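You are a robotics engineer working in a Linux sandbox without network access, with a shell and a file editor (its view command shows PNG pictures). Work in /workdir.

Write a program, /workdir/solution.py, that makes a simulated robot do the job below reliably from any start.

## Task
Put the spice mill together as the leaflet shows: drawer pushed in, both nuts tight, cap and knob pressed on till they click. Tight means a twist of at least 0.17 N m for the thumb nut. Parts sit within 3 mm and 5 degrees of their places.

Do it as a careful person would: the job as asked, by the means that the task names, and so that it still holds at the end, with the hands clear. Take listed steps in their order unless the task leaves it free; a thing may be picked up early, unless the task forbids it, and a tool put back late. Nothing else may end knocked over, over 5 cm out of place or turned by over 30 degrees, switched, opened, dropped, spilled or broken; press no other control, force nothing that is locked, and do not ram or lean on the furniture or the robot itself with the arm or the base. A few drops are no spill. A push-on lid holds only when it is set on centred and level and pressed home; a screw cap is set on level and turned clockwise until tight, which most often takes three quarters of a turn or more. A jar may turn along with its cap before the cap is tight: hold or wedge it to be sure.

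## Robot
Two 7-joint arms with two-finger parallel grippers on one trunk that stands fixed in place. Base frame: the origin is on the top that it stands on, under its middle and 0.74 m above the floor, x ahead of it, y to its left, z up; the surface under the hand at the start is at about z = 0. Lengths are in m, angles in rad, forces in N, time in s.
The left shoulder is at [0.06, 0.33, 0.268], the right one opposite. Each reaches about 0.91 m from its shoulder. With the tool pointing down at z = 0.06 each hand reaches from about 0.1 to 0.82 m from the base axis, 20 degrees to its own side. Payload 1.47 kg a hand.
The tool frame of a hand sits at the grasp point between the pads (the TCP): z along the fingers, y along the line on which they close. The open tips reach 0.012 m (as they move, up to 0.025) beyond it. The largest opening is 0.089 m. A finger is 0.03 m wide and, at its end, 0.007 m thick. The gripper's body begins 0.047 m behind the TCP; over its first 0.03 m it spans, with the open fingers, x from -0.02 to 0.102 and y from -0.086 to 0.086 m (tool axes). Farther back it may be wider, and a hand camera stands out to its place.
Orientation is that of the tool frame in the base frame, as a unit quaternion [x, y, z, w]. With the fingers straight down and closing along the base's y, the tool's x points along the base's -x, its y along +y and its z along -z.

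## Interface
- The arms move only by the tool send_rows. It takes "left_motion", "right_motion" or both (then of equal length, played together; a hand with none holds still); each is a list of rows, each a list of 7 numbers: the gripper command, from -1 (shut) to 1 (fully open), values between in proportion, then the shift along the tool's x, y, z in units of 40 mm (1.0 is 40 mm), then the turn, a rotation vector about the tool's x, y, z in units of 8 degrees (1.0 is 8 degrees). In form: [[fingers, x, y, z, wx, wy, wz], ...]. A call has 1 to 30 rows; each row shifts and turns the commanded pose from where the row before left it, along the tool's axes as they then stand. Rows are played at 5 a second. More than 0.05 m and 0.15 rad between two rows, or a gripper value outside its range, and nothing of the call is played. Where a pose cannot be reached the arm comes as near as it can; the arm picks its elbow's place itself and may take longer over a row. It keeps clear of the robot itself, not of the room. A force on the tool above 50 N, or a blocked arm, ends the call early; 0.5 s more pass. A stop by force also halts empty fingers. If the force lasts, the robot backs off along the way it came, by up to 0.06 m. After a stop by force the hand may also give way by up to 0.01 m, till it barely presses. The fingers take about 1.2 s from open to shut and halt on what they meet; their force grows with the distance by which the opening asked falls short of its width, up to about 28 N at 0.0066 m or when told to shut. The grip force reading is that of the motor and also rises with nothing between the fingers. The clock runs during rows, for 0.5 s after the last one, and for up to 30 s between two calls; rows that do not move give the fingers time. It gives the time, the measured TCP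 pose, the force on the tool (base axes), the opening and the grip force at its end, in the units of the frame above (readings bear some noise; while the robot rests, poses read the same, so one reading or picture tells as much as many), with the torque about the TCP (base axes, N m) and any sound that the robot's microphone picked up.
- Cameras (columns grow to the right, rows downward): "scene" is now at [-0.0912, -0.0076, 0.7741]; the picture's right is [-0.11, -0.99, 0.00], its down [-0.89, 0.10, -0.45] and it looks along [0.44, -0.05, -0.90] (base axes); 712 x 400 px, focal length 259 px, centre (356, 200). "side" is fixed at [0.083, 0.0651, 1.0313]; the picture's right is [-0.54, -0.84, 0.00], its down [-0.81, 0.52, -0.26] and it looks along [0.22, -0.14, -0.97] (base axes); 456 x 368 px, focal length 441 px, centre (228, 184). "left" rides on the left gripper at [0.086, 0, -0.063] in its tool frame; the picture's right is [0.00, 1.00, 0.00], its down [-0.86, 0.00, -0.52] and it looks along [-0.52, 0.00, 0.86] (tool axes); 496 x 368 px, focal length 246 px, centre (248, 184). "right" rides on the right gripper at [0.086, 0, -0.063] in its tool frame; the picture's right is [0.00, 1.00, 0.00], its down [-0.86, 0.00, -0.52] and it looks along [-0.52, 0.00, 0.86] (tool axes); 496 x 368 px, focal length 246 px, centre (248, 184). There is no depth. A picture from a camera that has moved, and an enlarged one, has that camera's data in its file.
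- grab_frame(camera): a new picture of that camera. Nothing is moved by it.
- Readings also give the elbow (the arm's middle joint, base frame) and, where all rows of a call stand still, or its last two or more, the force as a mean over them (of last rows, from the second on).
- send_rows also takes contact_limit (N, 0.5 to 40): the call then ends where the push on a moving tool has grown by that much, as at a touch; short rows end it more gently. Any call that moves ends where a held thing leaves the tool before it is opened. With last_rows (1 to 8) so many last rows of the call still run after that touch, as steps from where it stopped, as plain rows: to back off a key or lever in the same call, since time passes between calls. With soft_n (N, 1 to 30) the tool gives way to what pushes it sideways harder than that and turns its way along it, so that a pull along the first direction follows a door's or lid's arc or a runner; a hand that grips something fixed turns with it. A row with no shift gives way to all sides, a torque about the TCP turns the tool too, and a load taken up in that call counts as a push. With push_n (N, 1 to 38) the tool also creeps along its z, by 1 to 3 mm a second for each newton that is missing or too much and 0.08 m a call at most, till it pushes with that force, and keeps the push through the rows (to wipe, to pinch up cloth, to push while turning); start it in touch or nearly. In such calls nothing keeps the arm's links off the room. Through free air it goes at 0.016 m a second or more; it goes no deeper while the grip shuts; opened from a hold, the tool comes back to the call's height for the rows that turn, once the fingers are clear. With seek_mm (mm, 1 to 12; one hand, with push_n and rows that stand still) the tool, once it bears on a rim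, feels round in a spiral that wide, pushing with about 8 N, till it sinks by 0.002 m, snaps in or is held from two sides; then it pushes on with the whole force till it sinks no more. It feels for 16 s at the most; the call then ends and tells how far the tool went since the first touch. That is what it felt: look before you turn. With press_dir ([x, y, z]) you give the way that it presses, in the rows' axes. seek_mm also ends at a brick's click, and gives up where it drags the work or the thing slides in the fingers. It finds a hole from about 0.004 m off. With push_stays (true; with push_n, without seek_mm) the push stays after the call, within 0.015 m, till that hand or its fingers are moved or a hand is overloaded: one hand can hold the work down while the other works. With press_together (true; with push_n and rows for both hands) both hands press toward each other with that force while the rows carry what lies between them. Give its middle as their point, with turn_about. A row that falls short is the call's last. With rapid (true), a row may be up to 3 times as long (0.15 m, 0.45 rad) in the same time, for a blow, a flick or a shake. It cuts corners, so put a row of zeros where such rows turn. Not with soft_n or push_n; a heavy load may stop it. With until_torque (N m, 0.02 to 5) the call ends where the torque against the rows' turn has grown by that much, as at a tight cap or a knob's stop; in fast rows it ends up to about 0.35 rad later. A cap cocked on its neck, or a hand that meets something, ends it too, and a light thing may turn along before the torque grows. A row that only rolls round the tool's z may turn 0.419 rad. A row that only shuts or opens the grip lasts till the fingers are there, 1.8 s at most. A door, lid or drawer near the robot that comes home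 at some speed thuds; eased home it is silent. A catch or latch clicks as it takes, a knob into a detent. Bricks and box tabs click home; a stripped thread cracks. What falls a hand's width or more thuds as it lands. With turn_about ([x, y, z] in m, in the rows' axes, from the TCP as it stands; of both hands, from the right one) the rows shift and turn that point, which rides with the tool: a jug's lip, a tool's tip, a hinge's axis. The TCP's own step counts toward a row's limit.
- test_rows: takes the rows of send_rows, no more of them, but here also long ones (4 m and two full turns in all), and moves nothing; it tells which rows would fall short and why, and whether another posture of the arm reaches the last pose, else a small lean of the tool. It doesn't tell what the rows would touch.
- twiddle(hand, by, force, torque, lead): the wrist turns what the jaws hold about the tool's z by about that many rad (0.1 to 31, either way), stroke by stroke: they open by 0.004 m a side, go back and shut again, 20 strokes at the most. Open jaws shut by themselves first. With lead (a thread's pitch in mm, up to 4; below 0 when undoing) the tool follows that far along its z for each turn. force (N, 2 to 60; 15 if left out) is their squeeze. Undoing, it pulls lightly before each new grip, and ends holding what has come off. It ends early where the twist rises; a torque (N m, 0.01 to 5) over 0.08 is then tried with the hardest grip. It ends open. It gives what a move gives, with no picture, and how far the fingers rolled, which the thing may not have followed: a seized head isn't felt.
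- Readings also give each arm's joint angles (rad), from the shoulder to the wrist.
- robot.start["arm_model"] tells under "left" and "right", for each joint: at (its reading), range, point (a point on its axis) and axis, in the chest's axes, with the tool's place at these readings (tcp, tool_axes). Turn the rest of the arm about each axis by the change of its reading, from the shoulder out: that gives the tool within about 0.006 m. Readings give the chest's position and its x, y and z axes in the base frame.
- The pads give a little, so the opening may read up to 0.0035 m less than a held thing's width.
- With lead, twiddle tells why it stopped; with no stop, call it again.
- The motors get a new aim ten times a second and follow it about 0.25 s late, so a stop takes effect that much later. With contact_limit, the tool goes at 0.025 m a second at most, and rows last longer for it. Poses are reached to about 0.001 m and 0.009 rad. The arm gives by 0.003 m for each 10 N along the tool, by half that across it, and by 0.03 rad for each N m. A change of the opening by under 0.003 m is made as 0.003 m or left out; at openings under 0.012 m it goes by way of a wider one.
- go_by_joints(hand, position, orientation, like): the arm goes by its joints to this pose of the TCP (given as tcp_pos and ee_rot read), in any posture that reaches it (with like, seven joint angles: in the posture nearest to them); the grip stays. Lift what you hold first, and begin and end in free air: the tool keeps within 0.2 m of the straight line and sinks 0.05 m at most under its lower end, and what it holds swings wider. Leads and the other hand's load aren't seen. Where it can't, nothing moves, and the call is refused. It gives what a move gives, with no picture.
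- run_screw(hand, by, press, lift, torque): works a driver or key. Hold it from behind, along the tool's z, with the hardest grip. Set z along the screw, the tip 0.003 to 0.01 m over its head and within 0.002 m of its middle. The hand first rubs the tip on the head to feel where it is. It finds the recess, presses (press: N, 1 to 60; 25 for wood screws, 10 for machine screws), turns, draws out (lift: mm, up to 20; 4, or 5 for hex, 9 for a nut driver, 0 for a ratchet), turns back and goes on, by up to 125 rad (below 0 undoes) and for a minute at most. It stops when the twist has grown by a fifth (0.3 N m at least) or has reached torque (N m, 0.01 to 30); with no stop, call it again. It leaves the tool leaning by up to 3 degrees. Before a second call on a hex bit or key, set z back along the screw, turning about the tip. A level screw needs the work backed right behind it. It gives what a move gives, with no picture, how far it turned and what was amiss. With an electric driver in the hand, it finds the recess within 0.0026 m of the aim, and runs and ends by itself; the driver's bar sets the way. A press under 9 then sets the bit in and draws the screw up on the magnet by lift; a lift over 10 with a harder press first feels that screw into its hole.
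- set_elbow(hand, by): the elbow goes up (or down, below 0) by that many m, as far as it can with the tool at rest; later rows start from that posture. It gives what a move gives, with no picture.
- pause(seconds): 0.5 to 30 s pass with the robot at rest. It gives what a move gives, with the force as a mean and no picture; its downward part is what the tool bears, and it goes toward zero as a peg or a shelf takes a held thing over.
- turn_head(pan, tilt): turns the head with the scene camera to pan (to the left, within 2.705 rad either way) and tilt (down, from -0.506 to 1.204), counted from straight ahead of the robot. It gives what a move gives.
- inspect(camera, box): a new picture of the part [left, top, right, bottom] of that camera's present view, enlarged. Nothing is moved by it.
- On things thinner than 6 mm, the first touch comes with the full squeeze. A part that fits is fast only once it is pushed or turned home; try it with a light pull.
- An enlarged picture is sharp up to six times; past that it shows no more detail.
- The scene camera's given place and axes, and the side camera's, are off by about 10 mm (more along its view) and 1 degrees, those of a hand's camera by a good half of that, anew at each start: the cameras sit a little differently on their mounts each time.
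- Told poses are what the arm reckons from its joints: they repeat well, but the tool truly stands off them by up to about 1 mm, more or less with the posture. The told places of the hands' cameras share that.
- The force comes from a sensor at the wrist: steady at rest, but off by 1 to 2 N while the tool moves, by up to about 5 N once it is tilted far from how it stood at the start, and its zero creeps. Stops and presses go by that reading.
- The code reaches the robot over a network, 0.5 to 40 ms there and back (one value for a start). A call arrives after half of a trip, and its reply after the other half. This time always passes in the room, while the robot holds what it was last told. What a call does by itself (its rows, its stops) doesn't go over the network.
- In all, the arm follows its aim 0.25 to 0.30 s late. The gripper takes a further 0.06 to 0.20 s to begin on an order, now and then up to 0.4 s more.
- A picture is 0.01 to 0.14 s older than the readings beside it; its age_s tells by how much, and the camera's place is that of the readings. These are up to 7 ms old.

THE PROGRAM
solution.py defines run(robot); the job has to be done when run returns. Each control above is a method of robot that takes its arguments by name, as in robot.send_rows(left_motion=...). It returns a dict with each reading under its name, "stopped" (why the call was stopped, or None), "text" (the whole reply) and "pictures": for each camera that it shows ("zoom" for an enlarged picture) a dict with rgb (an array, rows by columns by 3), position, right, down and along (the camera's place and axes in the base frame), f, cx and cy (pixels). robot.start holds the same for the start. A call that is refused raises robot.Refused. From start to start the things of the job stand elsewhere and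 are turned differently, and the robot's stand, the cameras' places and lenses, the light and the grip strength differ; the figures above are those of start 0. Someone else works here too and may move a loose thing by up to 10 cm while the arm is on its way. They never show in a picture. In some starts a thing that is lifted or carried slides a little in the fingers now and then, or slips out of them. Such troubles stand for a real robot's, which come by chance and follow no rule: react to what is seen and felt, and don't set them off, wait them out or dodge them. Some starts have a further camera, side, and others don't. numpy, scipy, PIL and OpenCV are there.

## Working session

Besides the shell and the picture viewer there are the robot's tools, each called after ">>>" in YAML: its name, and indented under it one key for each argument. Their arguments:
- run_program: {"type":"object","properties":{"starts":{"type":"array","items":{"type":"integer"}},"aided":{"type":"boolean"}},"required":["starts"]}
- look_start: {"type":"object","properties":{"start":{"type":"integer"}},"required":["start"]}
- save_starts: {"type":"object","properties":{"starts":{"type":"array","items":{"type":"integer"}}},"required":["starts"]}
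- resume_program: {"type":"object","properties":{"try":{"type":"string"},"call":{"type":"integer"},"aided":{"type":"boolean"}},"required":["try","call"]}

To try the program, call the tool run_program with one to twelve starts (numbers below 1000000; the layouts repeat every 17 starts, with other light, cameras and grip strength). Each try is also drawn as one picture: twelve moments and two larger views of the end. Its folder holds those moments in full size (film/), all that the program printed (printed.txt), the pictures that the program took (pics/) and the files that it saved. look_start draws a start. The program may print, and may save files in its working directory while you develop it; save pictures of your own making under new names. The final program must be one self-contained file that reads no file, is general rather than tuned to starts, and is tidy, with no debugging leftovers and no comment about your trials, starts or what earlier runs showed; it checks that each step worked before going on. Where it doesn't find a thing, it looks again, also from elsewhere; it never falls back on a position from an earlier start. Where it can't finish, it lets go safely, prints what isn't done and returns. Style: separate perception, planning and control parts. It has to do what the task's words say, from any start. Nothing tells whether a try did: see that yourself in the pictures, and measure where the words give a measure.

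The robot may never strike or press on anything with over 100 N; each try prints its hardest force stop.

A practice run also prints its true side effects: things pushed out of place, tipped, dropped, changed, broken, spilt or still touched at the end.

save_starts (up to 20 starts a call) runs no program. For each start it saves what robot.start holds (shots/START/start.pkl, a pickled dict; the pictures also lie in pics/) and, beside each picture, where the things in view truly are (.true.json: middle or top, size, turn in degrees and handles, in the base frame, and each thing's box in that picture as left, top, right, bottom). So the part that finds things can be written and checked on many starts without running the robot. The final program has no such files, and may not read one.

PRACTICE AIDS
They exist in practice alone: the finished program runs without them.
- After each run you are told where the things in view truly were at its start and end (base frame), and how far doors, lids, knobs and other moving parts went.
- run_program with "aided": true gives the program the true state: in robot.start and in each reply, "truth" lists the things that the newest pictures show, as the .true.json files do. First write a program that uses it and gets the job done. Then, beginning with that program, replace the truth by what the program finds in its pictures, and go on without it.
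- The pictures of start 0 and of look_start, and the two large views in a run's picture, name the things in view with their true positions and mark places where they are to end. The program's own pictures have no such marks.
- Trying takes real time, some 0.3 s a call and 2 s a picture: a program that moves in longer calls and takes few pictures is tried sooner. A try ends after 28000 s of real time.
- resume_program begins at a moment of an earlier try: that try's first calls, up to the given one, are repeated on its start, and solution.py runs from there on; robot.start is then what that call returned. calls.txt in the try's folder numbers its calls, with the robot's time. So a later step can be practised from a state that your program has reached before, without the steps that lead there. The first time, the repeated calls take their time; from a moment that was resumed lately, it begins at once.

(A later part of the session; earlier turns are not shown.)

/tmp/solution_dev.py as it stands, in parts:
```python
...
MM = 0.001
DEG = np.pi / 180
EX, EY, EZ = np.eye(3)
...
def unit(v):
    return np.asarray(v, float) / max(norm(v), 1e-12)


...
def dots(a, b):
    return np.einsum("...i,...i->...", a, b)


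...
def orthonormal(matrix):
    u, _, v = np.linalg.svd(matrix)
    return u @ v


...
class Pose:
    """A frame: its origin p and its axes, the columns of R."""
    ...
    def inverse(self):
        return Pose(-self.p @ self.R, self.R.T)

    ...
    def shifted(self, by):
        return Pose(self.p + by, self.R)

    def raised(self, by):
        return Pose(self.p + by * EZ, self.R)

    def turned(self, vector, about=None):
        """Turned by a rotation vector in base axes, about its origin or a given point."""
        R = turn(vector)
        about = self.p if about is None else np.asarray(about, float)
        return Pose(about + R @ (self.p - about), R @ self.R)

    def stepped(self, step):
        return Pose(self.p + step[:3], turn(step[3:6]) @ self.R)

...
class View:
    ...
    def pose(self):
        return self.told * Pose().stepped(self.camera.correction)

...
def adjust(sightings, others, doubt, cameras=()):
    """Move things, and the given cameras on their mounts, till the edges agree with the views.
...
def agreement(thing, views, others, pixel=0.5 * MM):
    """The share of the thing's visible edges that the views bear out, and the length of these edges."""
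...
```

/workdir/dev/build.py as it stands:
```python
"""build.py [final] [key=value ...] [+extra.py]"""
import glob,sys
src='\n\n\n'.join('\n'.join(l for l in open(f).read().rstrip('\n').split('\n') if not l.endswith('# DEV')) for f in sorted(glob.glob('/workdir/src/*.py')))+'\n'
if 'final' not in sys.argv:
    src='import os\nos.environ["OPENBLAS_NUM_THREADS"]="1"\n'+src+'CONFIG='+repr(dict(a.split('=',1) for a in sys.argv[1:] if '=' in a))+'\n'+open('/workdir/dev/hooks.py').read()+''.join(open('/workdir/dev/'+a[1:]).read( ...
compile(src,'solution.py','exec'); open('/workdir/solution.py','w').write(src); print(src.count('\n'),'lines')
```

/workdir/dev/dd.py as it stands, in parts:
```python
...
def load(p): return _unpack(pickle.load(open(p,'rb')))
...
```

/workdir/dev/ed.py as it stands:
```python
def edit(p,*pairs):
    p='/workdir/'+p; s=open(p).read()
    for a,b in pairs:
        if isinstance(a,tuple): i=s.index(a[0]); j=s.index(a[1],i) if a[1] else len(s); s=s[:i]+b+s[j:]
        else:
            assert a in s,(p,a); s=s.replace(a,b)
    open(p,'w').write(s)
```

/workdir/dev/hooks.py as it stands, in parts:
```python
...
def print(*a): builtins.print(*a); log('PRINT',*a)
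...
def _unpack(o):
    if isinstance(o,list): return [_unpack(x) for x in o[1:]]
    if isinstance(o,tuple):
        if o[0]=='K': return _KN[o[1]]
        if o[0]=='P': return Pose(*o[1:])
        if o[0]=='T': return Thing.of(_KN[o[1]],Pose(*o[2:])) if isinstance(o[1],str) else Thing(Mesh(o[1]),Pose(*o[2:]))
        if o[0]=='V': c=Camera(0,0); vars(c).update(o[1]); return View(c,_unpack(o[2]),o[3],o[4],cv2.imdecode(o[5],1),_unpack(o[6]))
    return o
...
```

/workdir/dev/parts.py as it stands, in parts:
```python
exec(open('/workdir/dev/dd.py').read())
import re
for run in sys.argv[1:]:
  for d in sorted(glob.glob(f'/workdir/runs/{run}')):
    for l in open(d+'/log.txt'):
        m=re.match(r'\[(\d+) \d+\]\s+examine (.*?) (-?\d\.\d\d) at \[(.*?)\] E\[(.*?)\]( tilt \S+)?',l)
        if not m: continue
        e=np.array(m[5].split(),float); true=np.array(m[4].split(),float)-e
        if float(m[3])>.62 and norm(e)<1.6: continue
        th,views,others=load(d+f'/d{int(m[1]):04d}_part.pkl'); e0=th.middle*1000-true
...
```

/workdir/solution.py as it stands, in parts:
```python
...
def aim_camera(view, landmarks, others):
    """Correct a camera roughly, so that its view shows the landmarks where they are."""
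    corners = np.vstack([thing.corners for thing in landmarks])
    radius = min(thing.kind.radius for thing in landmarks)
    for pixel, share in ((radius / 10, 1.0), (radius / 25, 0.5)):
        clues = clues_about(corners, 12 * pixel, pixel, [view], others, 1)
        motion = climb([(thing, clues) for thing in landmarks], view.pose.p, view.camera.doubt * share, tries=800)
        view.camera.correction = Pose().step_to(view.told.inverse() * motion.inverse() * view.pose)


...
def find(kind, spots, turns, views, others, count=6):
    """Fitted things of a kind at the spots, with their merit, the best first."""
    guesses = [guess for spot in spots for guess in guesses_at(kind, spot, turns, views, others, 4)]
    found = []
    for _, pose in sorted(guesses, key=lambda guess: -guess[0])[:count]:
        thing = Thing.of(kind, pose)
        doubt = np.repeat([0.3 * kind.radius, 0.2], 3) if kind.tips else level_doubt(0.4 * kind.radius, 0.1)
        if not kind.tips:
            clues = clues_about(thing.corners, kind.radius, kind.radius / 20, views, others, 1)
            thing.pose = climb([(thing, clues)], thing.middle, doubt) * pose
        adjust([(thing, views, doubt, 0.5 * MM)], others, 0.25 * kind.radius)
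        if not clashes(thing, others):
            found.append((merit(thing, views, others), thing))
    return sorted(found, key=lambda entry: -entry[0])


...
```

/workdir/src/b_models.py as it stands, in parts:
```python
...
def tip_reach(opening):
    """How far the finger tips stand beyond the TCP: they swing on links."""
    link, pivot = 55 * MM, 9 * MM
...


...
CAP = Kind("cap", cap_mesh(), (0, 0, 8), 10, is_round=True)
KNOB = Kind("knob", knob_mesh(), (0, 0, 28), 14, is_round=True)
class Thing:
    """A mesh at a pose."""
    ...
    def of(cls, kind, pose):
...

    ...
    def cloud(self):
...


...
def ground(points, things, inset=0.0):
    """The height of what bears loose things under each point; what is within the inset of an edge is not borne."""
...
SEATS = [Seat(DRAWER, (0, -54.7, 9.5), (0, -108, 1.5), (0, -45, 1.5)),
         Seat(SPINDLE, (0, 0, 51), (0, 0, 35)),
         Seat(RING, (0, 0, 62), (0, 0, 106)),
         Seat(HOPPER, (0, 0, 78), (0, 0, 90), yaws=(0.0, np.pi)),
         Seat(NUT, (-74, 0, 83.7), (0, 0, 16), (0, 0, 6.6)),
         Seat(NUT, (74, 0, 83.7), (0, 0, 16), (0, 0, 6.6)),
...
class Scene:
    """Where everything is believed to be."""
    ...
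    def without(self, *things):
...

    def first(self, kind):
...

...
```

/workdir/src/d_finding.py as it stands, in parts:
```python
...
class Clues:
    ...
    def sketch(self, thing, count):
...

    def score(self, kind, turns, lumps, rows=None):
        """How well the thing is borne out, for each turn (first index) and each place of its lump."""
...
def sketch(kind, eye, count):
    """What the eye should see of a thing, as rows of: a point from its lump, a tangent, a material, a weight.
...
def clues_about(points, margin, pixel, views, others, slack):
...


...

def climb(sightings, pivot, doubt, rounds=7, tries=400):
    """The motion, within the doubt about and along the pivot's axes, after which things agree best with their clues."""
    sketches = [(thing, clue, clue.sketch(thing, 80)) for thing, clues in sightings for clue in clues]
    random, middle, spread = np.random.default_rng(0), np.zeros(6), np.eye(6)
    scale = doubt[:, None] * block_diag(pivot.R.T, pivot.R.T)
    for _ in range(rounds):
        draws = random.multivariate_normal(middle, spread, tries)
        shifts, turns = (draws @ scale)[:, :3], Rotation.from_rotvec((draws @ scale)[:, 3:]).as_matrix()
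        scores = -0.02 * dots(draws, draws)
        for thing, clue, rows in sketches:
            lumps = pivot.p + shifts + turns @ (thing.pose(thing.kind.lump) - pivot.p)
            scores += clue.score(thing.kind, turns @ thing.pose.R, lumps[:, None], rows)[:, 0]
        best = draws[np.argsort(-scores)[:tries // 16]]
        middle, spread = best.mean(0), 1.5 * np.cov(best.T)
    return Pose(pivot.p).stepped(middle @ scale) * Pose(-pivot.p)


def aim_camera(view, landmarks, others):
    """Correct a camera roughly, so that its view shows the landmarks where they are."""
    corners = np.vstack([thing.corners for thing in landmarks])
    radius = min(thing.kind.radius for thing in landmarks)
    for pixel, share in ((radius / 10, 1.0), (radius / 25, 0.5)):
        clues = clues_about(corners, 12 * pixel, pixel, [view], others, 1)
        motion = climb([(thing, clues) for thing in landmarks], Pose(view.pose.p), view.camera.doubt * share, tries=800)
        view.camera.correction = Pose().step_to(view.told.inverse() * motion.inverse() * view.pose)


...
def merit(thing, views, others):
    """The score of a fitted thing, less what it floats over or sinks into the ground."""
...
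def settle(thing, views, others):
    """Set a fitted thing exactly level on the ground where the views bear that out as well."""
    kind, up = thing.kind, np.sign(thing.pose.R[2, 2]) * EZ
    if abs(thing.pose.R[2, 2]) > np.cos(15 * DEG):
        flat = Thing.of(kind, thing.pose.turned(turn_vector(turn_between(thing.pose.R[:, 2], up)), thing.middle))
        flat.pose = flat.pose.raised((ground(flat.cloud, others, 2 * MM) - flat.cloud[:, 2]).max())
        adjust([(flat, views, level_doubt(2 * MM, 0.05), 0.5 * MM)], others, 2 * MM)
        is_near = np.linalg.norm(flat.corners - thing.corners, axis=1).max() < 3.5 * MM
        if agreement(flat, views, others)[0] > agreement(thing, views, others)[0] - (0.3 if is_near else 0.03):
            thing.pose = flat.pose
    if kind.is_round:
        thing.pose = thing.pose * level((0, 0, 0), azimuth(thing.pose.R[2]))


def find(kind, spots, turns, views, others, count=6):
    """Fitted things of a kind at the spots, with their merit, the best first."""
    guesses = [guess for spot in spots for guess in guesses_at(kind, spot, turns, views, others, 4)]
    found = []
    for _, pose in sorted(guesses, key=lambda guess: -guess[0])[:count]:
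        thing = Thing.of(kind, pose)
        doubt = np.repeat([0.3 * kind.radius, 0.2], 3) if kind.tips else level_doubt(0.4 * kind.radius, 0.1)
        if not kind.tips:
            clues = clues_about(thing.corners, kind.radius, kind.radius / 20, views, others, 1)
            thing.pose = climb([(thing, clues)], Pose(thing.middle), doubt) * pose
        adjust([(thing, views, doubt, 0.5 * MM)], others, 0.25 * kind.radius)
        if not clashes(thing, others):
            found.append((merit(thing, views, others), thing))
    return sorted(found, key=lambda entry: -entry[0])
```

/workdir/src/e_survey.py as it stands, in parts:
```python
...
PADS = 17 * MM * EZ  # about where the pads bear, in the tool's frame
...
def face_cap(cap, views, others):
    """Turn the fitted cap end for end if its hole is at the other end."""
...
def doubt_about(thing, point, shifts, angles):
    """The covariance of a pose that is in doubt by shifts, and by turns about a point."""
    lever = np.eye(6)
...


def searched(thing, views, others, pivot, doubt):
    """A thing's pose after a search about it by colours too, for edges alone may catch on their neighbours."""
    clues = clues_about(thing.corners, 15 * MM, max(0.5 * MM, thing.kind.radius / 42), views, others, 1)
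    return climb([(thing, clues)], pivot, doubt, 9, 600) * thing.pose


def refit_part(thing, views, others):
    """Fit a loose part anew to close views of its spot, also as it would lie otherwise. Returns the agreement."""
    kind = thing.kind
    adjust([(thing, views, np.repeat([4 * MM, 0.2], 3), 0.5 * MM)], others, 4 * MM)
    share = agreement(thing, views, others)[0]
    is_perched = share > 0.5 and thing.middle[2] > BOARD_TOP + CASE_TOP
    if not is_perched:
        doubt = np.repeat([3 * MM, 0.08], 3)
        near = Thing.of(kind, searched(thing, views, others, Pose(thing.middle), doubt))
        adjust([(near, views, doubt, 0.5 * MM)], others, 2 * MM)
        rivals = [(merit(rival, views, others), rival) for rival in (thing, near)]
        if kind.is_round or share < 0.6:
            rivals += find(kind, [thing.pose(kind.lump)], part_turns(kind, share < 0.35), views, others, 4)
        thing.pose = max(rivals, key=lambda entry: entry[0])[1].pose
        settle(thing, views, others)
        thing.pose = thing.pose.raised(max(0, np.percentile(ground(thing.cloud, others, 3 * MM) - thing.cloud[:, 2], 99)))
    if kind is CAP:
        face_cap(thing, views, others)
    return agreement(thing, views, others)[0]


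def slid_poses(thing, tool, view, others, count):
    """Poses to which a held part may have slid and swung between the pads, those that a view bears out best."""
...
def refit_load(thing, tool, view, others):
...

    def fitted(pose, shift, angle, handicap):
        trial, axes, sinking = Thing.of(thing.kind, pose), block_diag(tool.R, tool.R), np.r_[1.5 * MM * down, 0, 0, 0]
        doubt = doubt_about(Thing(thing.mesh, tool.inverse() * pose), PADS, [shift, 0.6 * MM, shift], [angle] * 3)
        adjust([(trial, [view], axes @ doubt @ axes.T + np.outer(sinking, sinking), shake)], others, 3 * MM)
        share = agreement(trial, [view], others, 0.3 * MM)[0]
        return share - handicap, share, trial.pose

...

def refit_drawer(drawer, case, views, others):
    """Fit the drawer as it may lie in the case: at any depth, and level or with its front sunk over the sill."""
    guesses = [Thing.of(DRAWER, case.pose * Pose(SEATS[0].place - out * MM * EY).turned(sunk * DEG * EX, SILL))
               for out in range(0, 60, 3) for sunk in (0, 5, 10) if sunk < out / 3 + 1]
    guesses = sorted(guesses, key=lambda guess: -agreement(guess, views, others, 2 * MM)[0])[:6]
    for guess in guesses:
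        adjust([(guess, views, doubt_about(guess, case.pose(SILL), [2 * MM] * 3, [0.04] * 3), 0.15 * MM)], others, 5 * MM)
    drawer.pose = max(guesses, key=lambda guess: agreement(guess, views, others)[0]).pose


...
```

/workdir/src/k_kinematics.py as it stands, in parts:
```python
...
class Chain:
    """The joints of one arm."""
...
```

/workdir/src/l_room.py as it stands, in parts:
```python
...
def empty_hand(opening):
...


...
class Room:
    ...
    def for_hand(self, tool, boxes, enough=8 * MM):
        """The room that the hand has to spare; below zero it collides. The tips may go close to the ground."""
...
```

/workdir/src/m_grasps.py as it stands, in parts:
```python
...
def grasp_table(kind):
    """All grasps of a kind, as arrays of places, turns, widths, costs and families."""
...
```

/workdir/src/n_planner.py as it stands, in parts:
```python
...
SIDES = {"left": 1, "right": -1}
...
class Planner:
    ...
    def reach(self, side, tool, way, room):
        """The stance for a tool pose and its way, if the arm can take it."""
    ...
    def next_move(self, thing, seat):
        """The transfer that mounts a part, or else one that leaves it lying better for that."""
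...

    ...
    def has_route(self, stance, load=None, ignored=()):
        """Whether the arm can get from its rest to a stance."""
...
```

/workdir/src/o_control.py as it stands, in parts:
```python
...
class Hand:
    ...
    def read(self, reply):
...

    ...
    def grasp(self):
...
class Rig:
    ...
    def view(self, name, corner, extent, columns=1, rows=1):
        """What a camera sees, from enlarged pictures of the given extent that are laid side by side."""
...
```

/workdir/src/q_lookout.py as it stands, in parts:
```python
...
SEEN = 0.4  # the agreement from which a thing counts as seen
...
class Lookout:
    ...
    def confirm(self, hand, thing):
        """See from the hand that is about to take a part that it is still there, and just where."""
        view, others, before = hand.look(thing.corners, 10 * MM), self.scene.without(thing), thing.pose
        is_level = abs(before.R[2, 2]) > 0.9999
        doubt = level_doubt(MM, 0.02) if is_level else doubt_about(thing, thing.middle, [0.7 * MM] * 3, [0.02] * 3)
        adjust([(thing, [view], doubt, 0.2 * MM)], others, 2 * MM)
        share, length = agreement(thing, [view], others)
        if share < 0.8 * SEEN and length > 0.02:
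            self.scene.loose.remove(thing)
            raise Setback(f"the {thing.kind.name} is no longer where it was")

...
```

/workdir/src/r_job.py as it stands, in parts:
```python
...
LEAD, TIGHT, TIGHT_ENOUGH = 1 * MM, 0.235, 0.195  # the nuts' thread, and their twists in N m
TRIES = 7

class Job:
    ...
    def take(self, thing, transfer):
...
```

```bash
cd /workdir && cat > /tmp/e.py <<'EOF'
import sys; sys.path.insert(0,'/workdir/dev')
from ed import edit
edit('src/d_finding.py',
(('def climb(','def aim_camera'),'''def climb(sightings, pivot, doubt, rounds=7, tries=400):
    """The motion about the pivot, within the doubt, after which things agree best with their clues."""
    sketches = [(thing, clue, clue.sketch(thing, 80)) for thing, clues in sightings for clue in clues]
    random, middle, spread = np.random.default_rng(0), np.zeros(6), np.eye(6)
    for _ in range(rounds):
        draws = random.multivariate_normal(middle, spread, tries)
        shifts, turns = (draws * doubt)[:, :3], Rotation.from_rotvec((draws * doubt)[:, 3:]).as_matrix()
        scores = -0.02 * dots(draws, draws)
        for thing, clue, rows in sketches:
            lumps = pivot + shifts + turns @ (thing.pose(thing.kind.lump) - pivot)
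            scores += clue.score(thing.kind, turns @ thing.pose.R, lumps[:, None], rows)[:, 0]
        best = draws[np.argsort(-scores)[:tries // 16]]
        middle, spread = best.mean(0), 1.5 * np.cov(best.T)
    return Pose(pivot).stepped(middle * doubt) * Pose(-pivot)


'''),
("for thing in landmarks], Pose(view.pose.p), view.camera.doubt","for thing in landmarks], view.pose.p, view.camera.doubt"),
("climb([(thing, clues)], Pose(thing.middle), doubt)","climb([(thing, clues)], thing.middle, doubt)"),
("        if agreement(flat, views, others)[0] > agreement(thing, views, others)[0] - (0.3 if is_near else 0.03):",
 "        if is_near or agreement(flat, views, others)[0] > agreement(thing, views, others)[0] - 0.03:"),
("where the views bear that out as well.","if it is nearly so, or the views bear that out as well."))
edit('src/e_survey.py',
(('def searched(','def refit_part'),'''def jog(thing, views, others, doubt, shake):
    """Mend a poor fit, whose edges may have caught on their neighbours, by fits from poses scattered about it."""
    random, share = np.random.default_rng(0), agreement(thing, views, others)[0]
    for step in random.multivariate_normal(np.zeros(6), doubt, 30):
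        if share > 0.68:
            break
        trial = Thing.of(thing.kind, thing.pose.stepped(step))
        adjust([(trial, views, doubt, shake)], others, 3 * MM)
        if (found := agreement(trial, views, others)[0]) > share + 2 * MM / thing.mesh.radius:
            thing.pose, share = trial.pose, found
    return share


def fitted_by_colour(thing, views, others):
    """A thing like the given one, fitted after a search about it in which its colours count too."""
    clues = clues_about(thing.corners, 15 * MM, max(0.5 * MM, thing.kind.radius / 42), views, others, 1)
    doubt = np.repeat([3 * MM, 0.08], 3)
    rival = Thing.of(thing.kind, climb([(thing, clues)], thing.middle, doubt, 9, 600) * thing.pose)
    adjust([(rival, views, doubt, 0.5 * MM)], others, 2 * MM)
    return rival


'''),
(("        doubt = np.repeat([3 * MM, 0.08], 3)\n        near","        if kind.is_round or share"),'''        jog(thing, views, others, doubt_about(thing, thing.middle, [2.5 * MM] * 3, [0.05] * 3), 0.5 * MM)
        rivals = [(merit(rival, views, others), rival) for rival in (thing, fitted_by_colour(thing, views, others))]
'''),
(("    def fitted(pose","def refit_drawer"),'''    def doubt(pose, shift, angle):
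        axes, sinking = block_diag(tool.R, tool.R), np.r_[1.5 * MM * down, 0, 0, 0]
        in_tool = doubt_about(Thing(thing.mesh, tool.inverse() * pose), PADS, [shift, 0.6 * MM, shift], [angle] * 3)
        return axes @ in_tool @ axes.T + np.outer(sinking, sinking)

    def fitted(pose, shift, angle, handicap):
        trial = Thing.of(thing.kind, pose)
        adjust([(trial, [view], doubt(pose, shift, angle), shake)], others, 3 * MM)
        return agreement(trial, [view], others, 0.3 * MM)[0] - handicap, trial.pose

    sunk = [thing.pose.shifted(by * MM * down) for by in (2.5, 5, 7.5, 10)]
    swung = [thing.pose.turned(by * DEG * tool.R[:, 1], tool(PADS)) for by in (-15, -10, -5, 5, 10, 15)]
    tries = [fitted(thing.pose, 0.6 * MM, 0.02, 0)] + [fitted(pose, 0.6 * MM, 0.02, 0.05) for pose in sunk]
    tries += [fitted(pose, 0.6 * MM, 0.03, 2.5 * MM / thing.mesh.radius) for pose in swung]
    if max(share for share, _ in tries) < 0.45:
        tries += [fitted(pose, 1.2 * MM, 0.04, 0.15) for pose in [thing.pose, *slid_poses(thing, tool, view, others, 6)]]
    thing.pose = max(tries, key=lambda entry: entry[0])[1]
    return jog(thing, [view], others, doubt(thing.pose, 2 * MM, 0.05), shake)


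'''))
edit('src/q_lookout.py',("if share < 0.8 * SEEN and length > 0.02:","if share < 0.55 * SEEN and length > 0.02:"))
edit('src/r_job.py',("TRIES = 7","TRIES = 9"))
EOF
python3 /tmp/e.py; (python3 dev/parts.py '043*' '039*' '033_start12' '033_start2' > /tmp/p.txt 2>&1 & (cd dev; python3 plan.py 3 2 9 > /tmp/l.txt 2>&1); wait); F='{for(i=1;i<=NF;i++) if($i=="new" && ($(i+2)>1.95 || $(i+1)<0.5)) print}'; sed -E 's/ +/ /g' /tmp/p.txt | awk "$F"; cat /tmp/l.txt
```

```text
start12 104 mb nut prior 0.2 old 0.48 0.5 new 0.49 0.3 [-0. -0.3 -0.1] tilt 0.0 1.7s
start12 823 wheel prior 0.5 old 0.49 0.5 new 0.48 0.5 [-0.5 -0. -0.1] tilt 0.0 1.1s
start16 671 crank prior 84.6 old 0.16 141.8 new 0.16 141.8 [ -40. -133. 28.4] tilt 126.6 tilt 126.6/0 8.7s
_start3 110 drawer prior 0.8 old 0.74 2.1 new 0.76 2.3 [-1.8 -0.6 -1.4] tilt 11.2 tilt 11.2/11 0.6s
_start3 897 knob prior 2.1 old 0.76 2.2 new 0.78 2.0 [-1.5 -0.7 1.2] tilt 79.1 tilt 78.9/80 1.4s
_start3 950 knob prior 2.2 old 0.77 2.4 new 0.79 2.0 [-1.4 -0.7 1.2] tilt 79.3 tilt 79.2/80 1.4s
_start4 866 wheel prior 0.5 old 0.86 2.2 new 0.48 1.1 [ 0.8 0.8 -0.1] tilt 0.0 tilt 0.6/0 1.0s
_start6 210 pindle prior 499.2 old 0.31 433.5 new 0.31 433.5 [-420.6 97.9 -38.2] tilt 119.0 tilt 119.0/0 3.7s
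_start6 255 pindle prior 744.3 old 0.31 686.4 new 0.33 671.8 [-416.9 -525.2 -40.8] tilt 80.3 tilt 115.2/0 3.4s
_start9 133 drawer prior 1.5 old 0.64 2.3 new 0.64 2.2 [ 0.1 2.2 -0.1] tilt 0.0 0.7s
_start9 146 knob prior 0.9 old 0.69 2.0 new 0.69 2.0 [-0.2 -2. -0.1] tilt 0.0 1.7s
start11 756 crank prior 2.0 old 0.55 2.1 new 0.55 2.0 [ 2. -0.4 -0.3] tilt 0.0 0.9s
start15 285 r ring prior 371.2 old 0.24 388.3 new 0.26 375.6 [-137.4 349.5 4.3] tilt 59.6 tilt 61.6/26 2.4s
start15 328 r ring prior 339.6 old 0.18 354.0 new 0.18 354.0 [-26.3 353. 2.5] tilt 63.0 tilt 63.0/26 2.4s
_start4 846 wheel prior 0.3 old 0.80 2.3 new 0.48 1.1 [ 0.9 0.7 -0.1] tilt 0.0 tilt 0.8/0 0.9s
_start4 1000 cap prior 5.2 old 0.47 2.4 new 0.47 2.4 [-0.4 0.1 2.4] tilt 117.1 tilt 117.1/90 2.3s
_start9 496 hopper prior 0.6 old 0.57 1.2 new 0.48 0.6 [-0.5 0.3 -0.3] tilt 0.0 3.6s
_start9 623 mb nut prior 3.1 old 0.73 2.4 new 0.36 1.0 [ 0.7 0.7 -0.1] tilt 0.0 tilt 1.5/0 1.1s
_start9 679 mb nut prior 1.1 old 0.70 2.2 new 0.39 0.9 [ 0.6 0.6 -0.1] tilt 0.0 tilt 2.0/0 1.1s
start12 1248 drawer prior 6.9 old 0.49 2.8 new 0.73 2.3 [1.7 1.5 0.2] tilt 9.8 tilt 0.0/9 2.5s
== layout 3 case [0.38  0.019] -90
   mount drawer 11 r w80 take(t37 az-20 o89) leave(t25 az-30 o89) c3.5 13.9s
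      shifted to [ 0.4   -0.435  0.024]
   clear thumb nut r w23 take(t0 az178 o39) leave(t0 az30 o39) c1.5 5.8s
   clear cap l w20 take(t0 az-141 o36) leave(t0 az30 o36) c1.1 2.6s
   mount burr ring 64 l w55 take(t34 az-87 o71) leave(t30 az-120 o63) c3.6 10.0s
   mount hopper 0 r w23 take(t0 az90 o31) leave(t0 az0 o31) c1.6 8.9s
   mount knob 80 None 6.2s
   pinch ([-0.0, 0.1, -0.1, 2.4, 1.3, 1.8, -1.0], True) total 64
== layout 2 case [ 0.332 -0.042] -91
   mount drawer 14 r w5 take(t14 az71 o21) leave(t0 az-1 o17) c5.3 1.5s
   clear thumb nut l w23 take(t0 az-162 o39) leave(t0 az0 o39) c1.2 4.5s
   clear thumb nut r w23 take(t1 az3 o31) leave(t0 az-30 o39) c2.1 4.1s
   mount burr ring 0 l w55 take(t30 az-11 o71) leave(t30 az-121 o63) c3.3 8.5s
   pinch ([-0.2, 0.0, -0.1, 2.5, 1.1, 1.9, -1.0], True) total 41
== layout 9 case [0.38  0.013] 102
   turn ok 1.7s
   case now [0.38  0.013] -90 right
   clear knob r w30 take(t0 az68 o46) leave(t0 az0 o46) c1.2 2.1s
   mount spindle 103 l w10 take(t28 az43 o18) leave(t75 az45 o22) c5.6 1.4s
   mount burr ring 0 l w55 take(t30 az-7 o71) leave(t30 az-120 o63) c3.3 9.7s
   pinch ([-0.1, 0.1, -0.1, 2.3, 1.2, 1.8, -1.0], True) total 32
```

```bash
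cd /workdir && cat > /tmp/e.py <<'EOF'
import sys; sys.path.insert(0,'/workdir/dev')
from ed import edit
edit('src/e_survey.py',
("""        settle(thing, views, others)
        thing.pose = thing.pose.raised(max(0, np.percentile(ground(thing.cloud, others, 3 * MM) - thing.cloud[:, 2], 99)))
    if kind is CAP:
        face_cap(thing, views, others)
    return agreement(thing, views, others)[0]
""","""        share = agreement(thing, views, others)[0]
        settle(thing, views, others)
        thing.pose = thing.pose.raised(max(0, np.percentile(ground(thing.cloud, others, 3 * MM) - thing.cloud[:, 2], 99)))
    if kind is CAP:
        face_cap(thing, views, others)
    return max(share, agreement(thing, views, others)[0])
"""))
EOF
python3 /tmp/e.py; cat > dev/st.py <<'EOF'
exec(open('/workdir/dev/dd.py').read())
def state(path):
    st=pickle.load(open('/workdir/runs/'+path,'rb')); s=st['start']
    chest=Pose(s["chest position"],orthonormal(np.array(s["chest axes"]).T)); CH={k:Chain(s['arm_model'][k],chest) for k in SIDES}
    sc=Scene(); f,sc.mill,sc.loose=_unpack(st['scene']); sc.fixed+=f
    return sc,Planner(CH,sc)
def desc(tr):
    if not tr: return None
    a,b=tr.take,tr.leave
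    return f"{'mount' if tr.mounts else 'shift'} {a.side[0]} w{tr.grasp.width*1000:.0f} take(t{180-a.tool.tilt/DEG:.0f} az{a.tool.yaw/DEG:.0f} o{a.opening*1000:.0f} {a.tool.p*1000}) leave(t{180-b.tool.tilt/DEG:.0f} az{b.tool.yaw/DEG:.0f} o{b.opening*1000:.0f} {b.tool.p*1000}) c{tr.cost:.1f}"
EOF
cat > /tmp/c.py <<'EOF'
exec(open('/workdir/dev/st.py').read())
sc,P=state('043_start3/state0764.pkl'); k=sc.first(KNOB)
th,views,others=load('/workdir/runs/043_start3/d0778_part.pkl'); refit_part(th,views,others); k.pose=th.pose
print(k.middle,k.pose.R[:,2])
places,turns,widths,costs,fam=grasp_table(KNOB); print(Counter(np.round(widths*1000)))
rooms=P.rooms(sc.without(k))
p,R=k.pose(places),k.pose.R@turns
low = p[:, 2] + R[:, 2, 2] * tip_reach(widths) - abs(R[:, 2, 0]) * 15.6 * MM - abs(R[:, 2, 1]) * widths / 2
C=Counter()
for i in np.flatnonzero((R[:,2,2]<-.38)&(abs(R[:,2,1])<.5)&(low>0)):
    T=Pose(p[i],R[i]); up=unit(EZ-T.R[2,1]*T.R[:,1]); way=[up*l for l in(.015,.04,.075)]
    for s in SIDES:
        g=[rooms[s].for_hand(T.shifted(o),empty_hand(widths[i]+.008)) for o in [0*EZ]+way]
        r=min(g)>=0 and P.reach(s,T,way,rooms[s])
        C[s,round(widths[i]*1000),'hand%d'%np.argmax(np.array(g)<0) if min(g)<0 else 'ok' if r else 'arm']+=1
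        if r: print(s,widths[i],f't{180-T.tilt/DEG:.0f} az{T.yaw/DEG:.0f}',np.array(g)*1000,P.has_route(r))
print(C)
t0=time.time(); print(desc(P.next_move(k,SEATS[-1])),time.time()-t0)
EOF
python3 /tmp/c.py | tail -30
```

```text
[0.1 0.2 0. ] [ 1.  -0.   0.2]
Counter({np.float64(30.0): 22800, np.float64(20.0): 8112, np.float64(40.0): 2920})
Counter({('left', 30, 'hand0'): 1338, ('right', 30, 'hand0'): 1338, ('right', 40, 'hand0'): 379, ('left', 40, 'hand0'): 367, ('left', 20, 'hand0'): 179, ('right', 20, 'hand0'): 179, ('left', 40, 'arm'): 15, ('right', 40, 'hand1'): 7, ('left', 40, 'hand3'): 2, ('left', 40, 'hand2'): 2})
None 6.057453155517578
```

```bash
cd /workdir && python3 dev/build.py tries=4 drift=.9 && wc -l src/* && cat src/l_room.py
```

```text
2926 lines
    13 src/0_head.py
   264 src/a_geometry.py
   273 src/b_models.py
   178 src/c_views.py
   276 src/d_finding.py
   196 src/e_survey.py
    87 src/k_kinematics.py
    91 src/l_room.py
    77 src/m_grasps.py
   443 src/n_planner.py
   191 src/o_control.py
   146 src/p_mover.py
   197 src/q_lookout.py
   340 src/r_job.py
  2772 total
# ======================================================================================
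# Planning: room for the hand and the arm
# ======================================================================================
class Boxes:
    """A hand as boxes in the tool's frame: six for the fingers, then its body, and last what it holds."""

    def __init__(self, opening, load=None):
        half, tip = opening / 2 / MM, tip_reach(opening) / MM
        body = [((-16, 16), (s * half, s * (half + 24)), (-47, tip - 40)) for s in (-1, 1)]
        body += [((-20, 20), (-50 - 0.82 * half, 50 + 0.82 * half), (-110, -47)), ((-37, 37), (-50, 50), (-170, -70)),
                 ((20, 102), (-28, 28), (-100, -47)), ((-55, -20), (-35, 35), (-125, -85))]
        if load is not None:
            body.append(np.c_[load.cloud.min(0), load.cloud.max(0)] / MM)
        self.ranges = np.sort(np.array(finger_boxes(opening) + body, float)) * MM
        middles, halves = self.ranges.mean(2), np.ptp(self.ranges, axis=2) / 2
        self.corners = middles[:, None] + CUBE * halves[:, None]
        self.middles, self.halves = (a.T[..., None].astype(np.float32) for a in (middles, halves))
        self.needs = np.where(np.arange(len(middles)) < 6, 1 * MM, 3 * MM).astype(np.float32)[:, None]
        low, high = self.corners.min((0, 1))[:, None], self.corners.max((0, 1))[:, None]
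        self.middle, self.half = ((low + high) / 2).astype(np.float32), ((high - low) / 2 + 3 * MM).astype(np.float32)

    def gaps(self, tool, points, enough):
        """Which of the points may be nearer to the boxes than enough, and how far they are beyond what is needed."""
        points = (tool.R.T @ points.T - (tool.p @ tool.R)[:, None]).astype(np.float32)
        near = np.flatnonzero(np.logical_and.reduce(abs(points - self.middle) < self.half + enough))
        gaps = abs(points.take(near, 1)[:, None] - self.middles) - self.halves
        return near, (np.maximum(np.maximum(gaps[0], gaps[1]), gaps[2]) - self.needs).min(0)

    def gap(self, tool, points, enough=8 * MM):
        return float(self.gaps(tool, points, enough)[1].min(initial=enough))

    def body(self, tool):
        """A thing that stands for the gripper's body."""
        return Thing(Mesh(*(block(*box / MM, ROBOT) for box in self.ranges[6:12])), tool)


@functools.lru_cache(256)
def empty_hand(opening):
    return Boxes(opening)


@functools.cache
def board_rim():
    """Points along the upper edge of the board."""
    corners = CUTTING_BOARD.mesh.corners[[1, 3, 7, 5, 1]]
    return np.vstack([np.linspace(a, b, int(norm(b - a) / (4 * MM))) for a, b in zip(corners, corners[1:])])


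def shunned(chain, other):
    """What the robot keeps an arm out of: the pedestals, its own shoulder and, more widely, that of the other arm."""
    ball = [(120 * np.sin(angle).round(6), -120 * np.cos(angle)) for angle in np.linspace(0, np.pi, 11)]
    feet = [Thing(Mesh(cylinder(66, 0, 140, ROBOT, (19, 0, 0))), Pose(c.points[0] * [1, 1, 0])) for c in (chain, other)]
    return [*feet, Thing(Mesh(cylinder(72, -80, 75, ROBOT)), Pose(chain.points[0])),
            Thing(Mesh(lathe(ball, ROBOT, sides=16)), Pose(other.points[0] * [0.55, 0.9, 0.98]))]


class Room:
    """The things that a hand must keep clear of, as points sorted into cells."""
    CELL = 16 * MM
    BOUNDS = np.array([0.72, 0.66])  # how far ahead and aside the arms may go: walls may stand round the table

    def __init__(self, things):
        self.boards = [thing for thing in things if thing.kind is CUTTING_BOARD]
        self.points = np.vstack([thing.pose(board_rim()) if thing in self.boards else thing.cloud for thing in things])
        self.tree, self.out_of_reach = cKDTree(self.points), set()
        cells = np.floor(self.points / self.CELL).astype(int)
        _, firsts, self.cell_of = np.unique(cells @ [1, 1000, 1000000], return_index=True, return_inverse=True)
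        self.cells = (cells[firsts] + 0.5) * self.CELL

    def for_hand(self, tool, boxes, enough=8 * MM):
        """The room that the hand has to spare; below zero it collides. The tips may go close to the ground."""
        corners = tool(boxes.corners)
        heights = (corners[..., 2] - ground(corners, self.boards)).min(1)
        if heights[:6].min() < 0.6 * MM or heights[6:].min() < 4 * MM or (abs(corners[..., :2]) > self.BOUNDS).any():
            return -1.0
        near, gaps = boxes.gaps(tool, self.cells, enough + 0.87 * self.CELL)
        close = np.zeros(len(self.cells), bool)
        close[near[gaps < enough + 0.87 * self.CELL]] = True
        return min(heights[6:].min() - 4 * MM, boxes.gap(tool, self.points.compress(close[self.cell_of], 0), enough))

    def for_arm(self, chain, joints):
        """The room that the links from the elbow on have to spare."""
        balls = np.vstack([np.linspace(np.r_[start, radius], np.r_[end, radius], 6)
                           for start, end, radius in chain.limbs(joints)[3:]])
        gaps = np.minimum(self.tree.query(balls[:, :3], distance_upper_bound=0.1)[0], balls[:, 2] - BOARD_TOP)
        return (np.minimum(gaps, (self.BOUNDS - abs(balls[:, :2])).min(1)) - balls[:, 3]).min() - 5 * MM


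def swept_gap(sweep, points):
    """The least gap between the points and a sweep, which is a list of tool poses with their boxes."""
    return min((boxes.gap(tool, points) for tool, boxes in sweep), default=np.inf)
```

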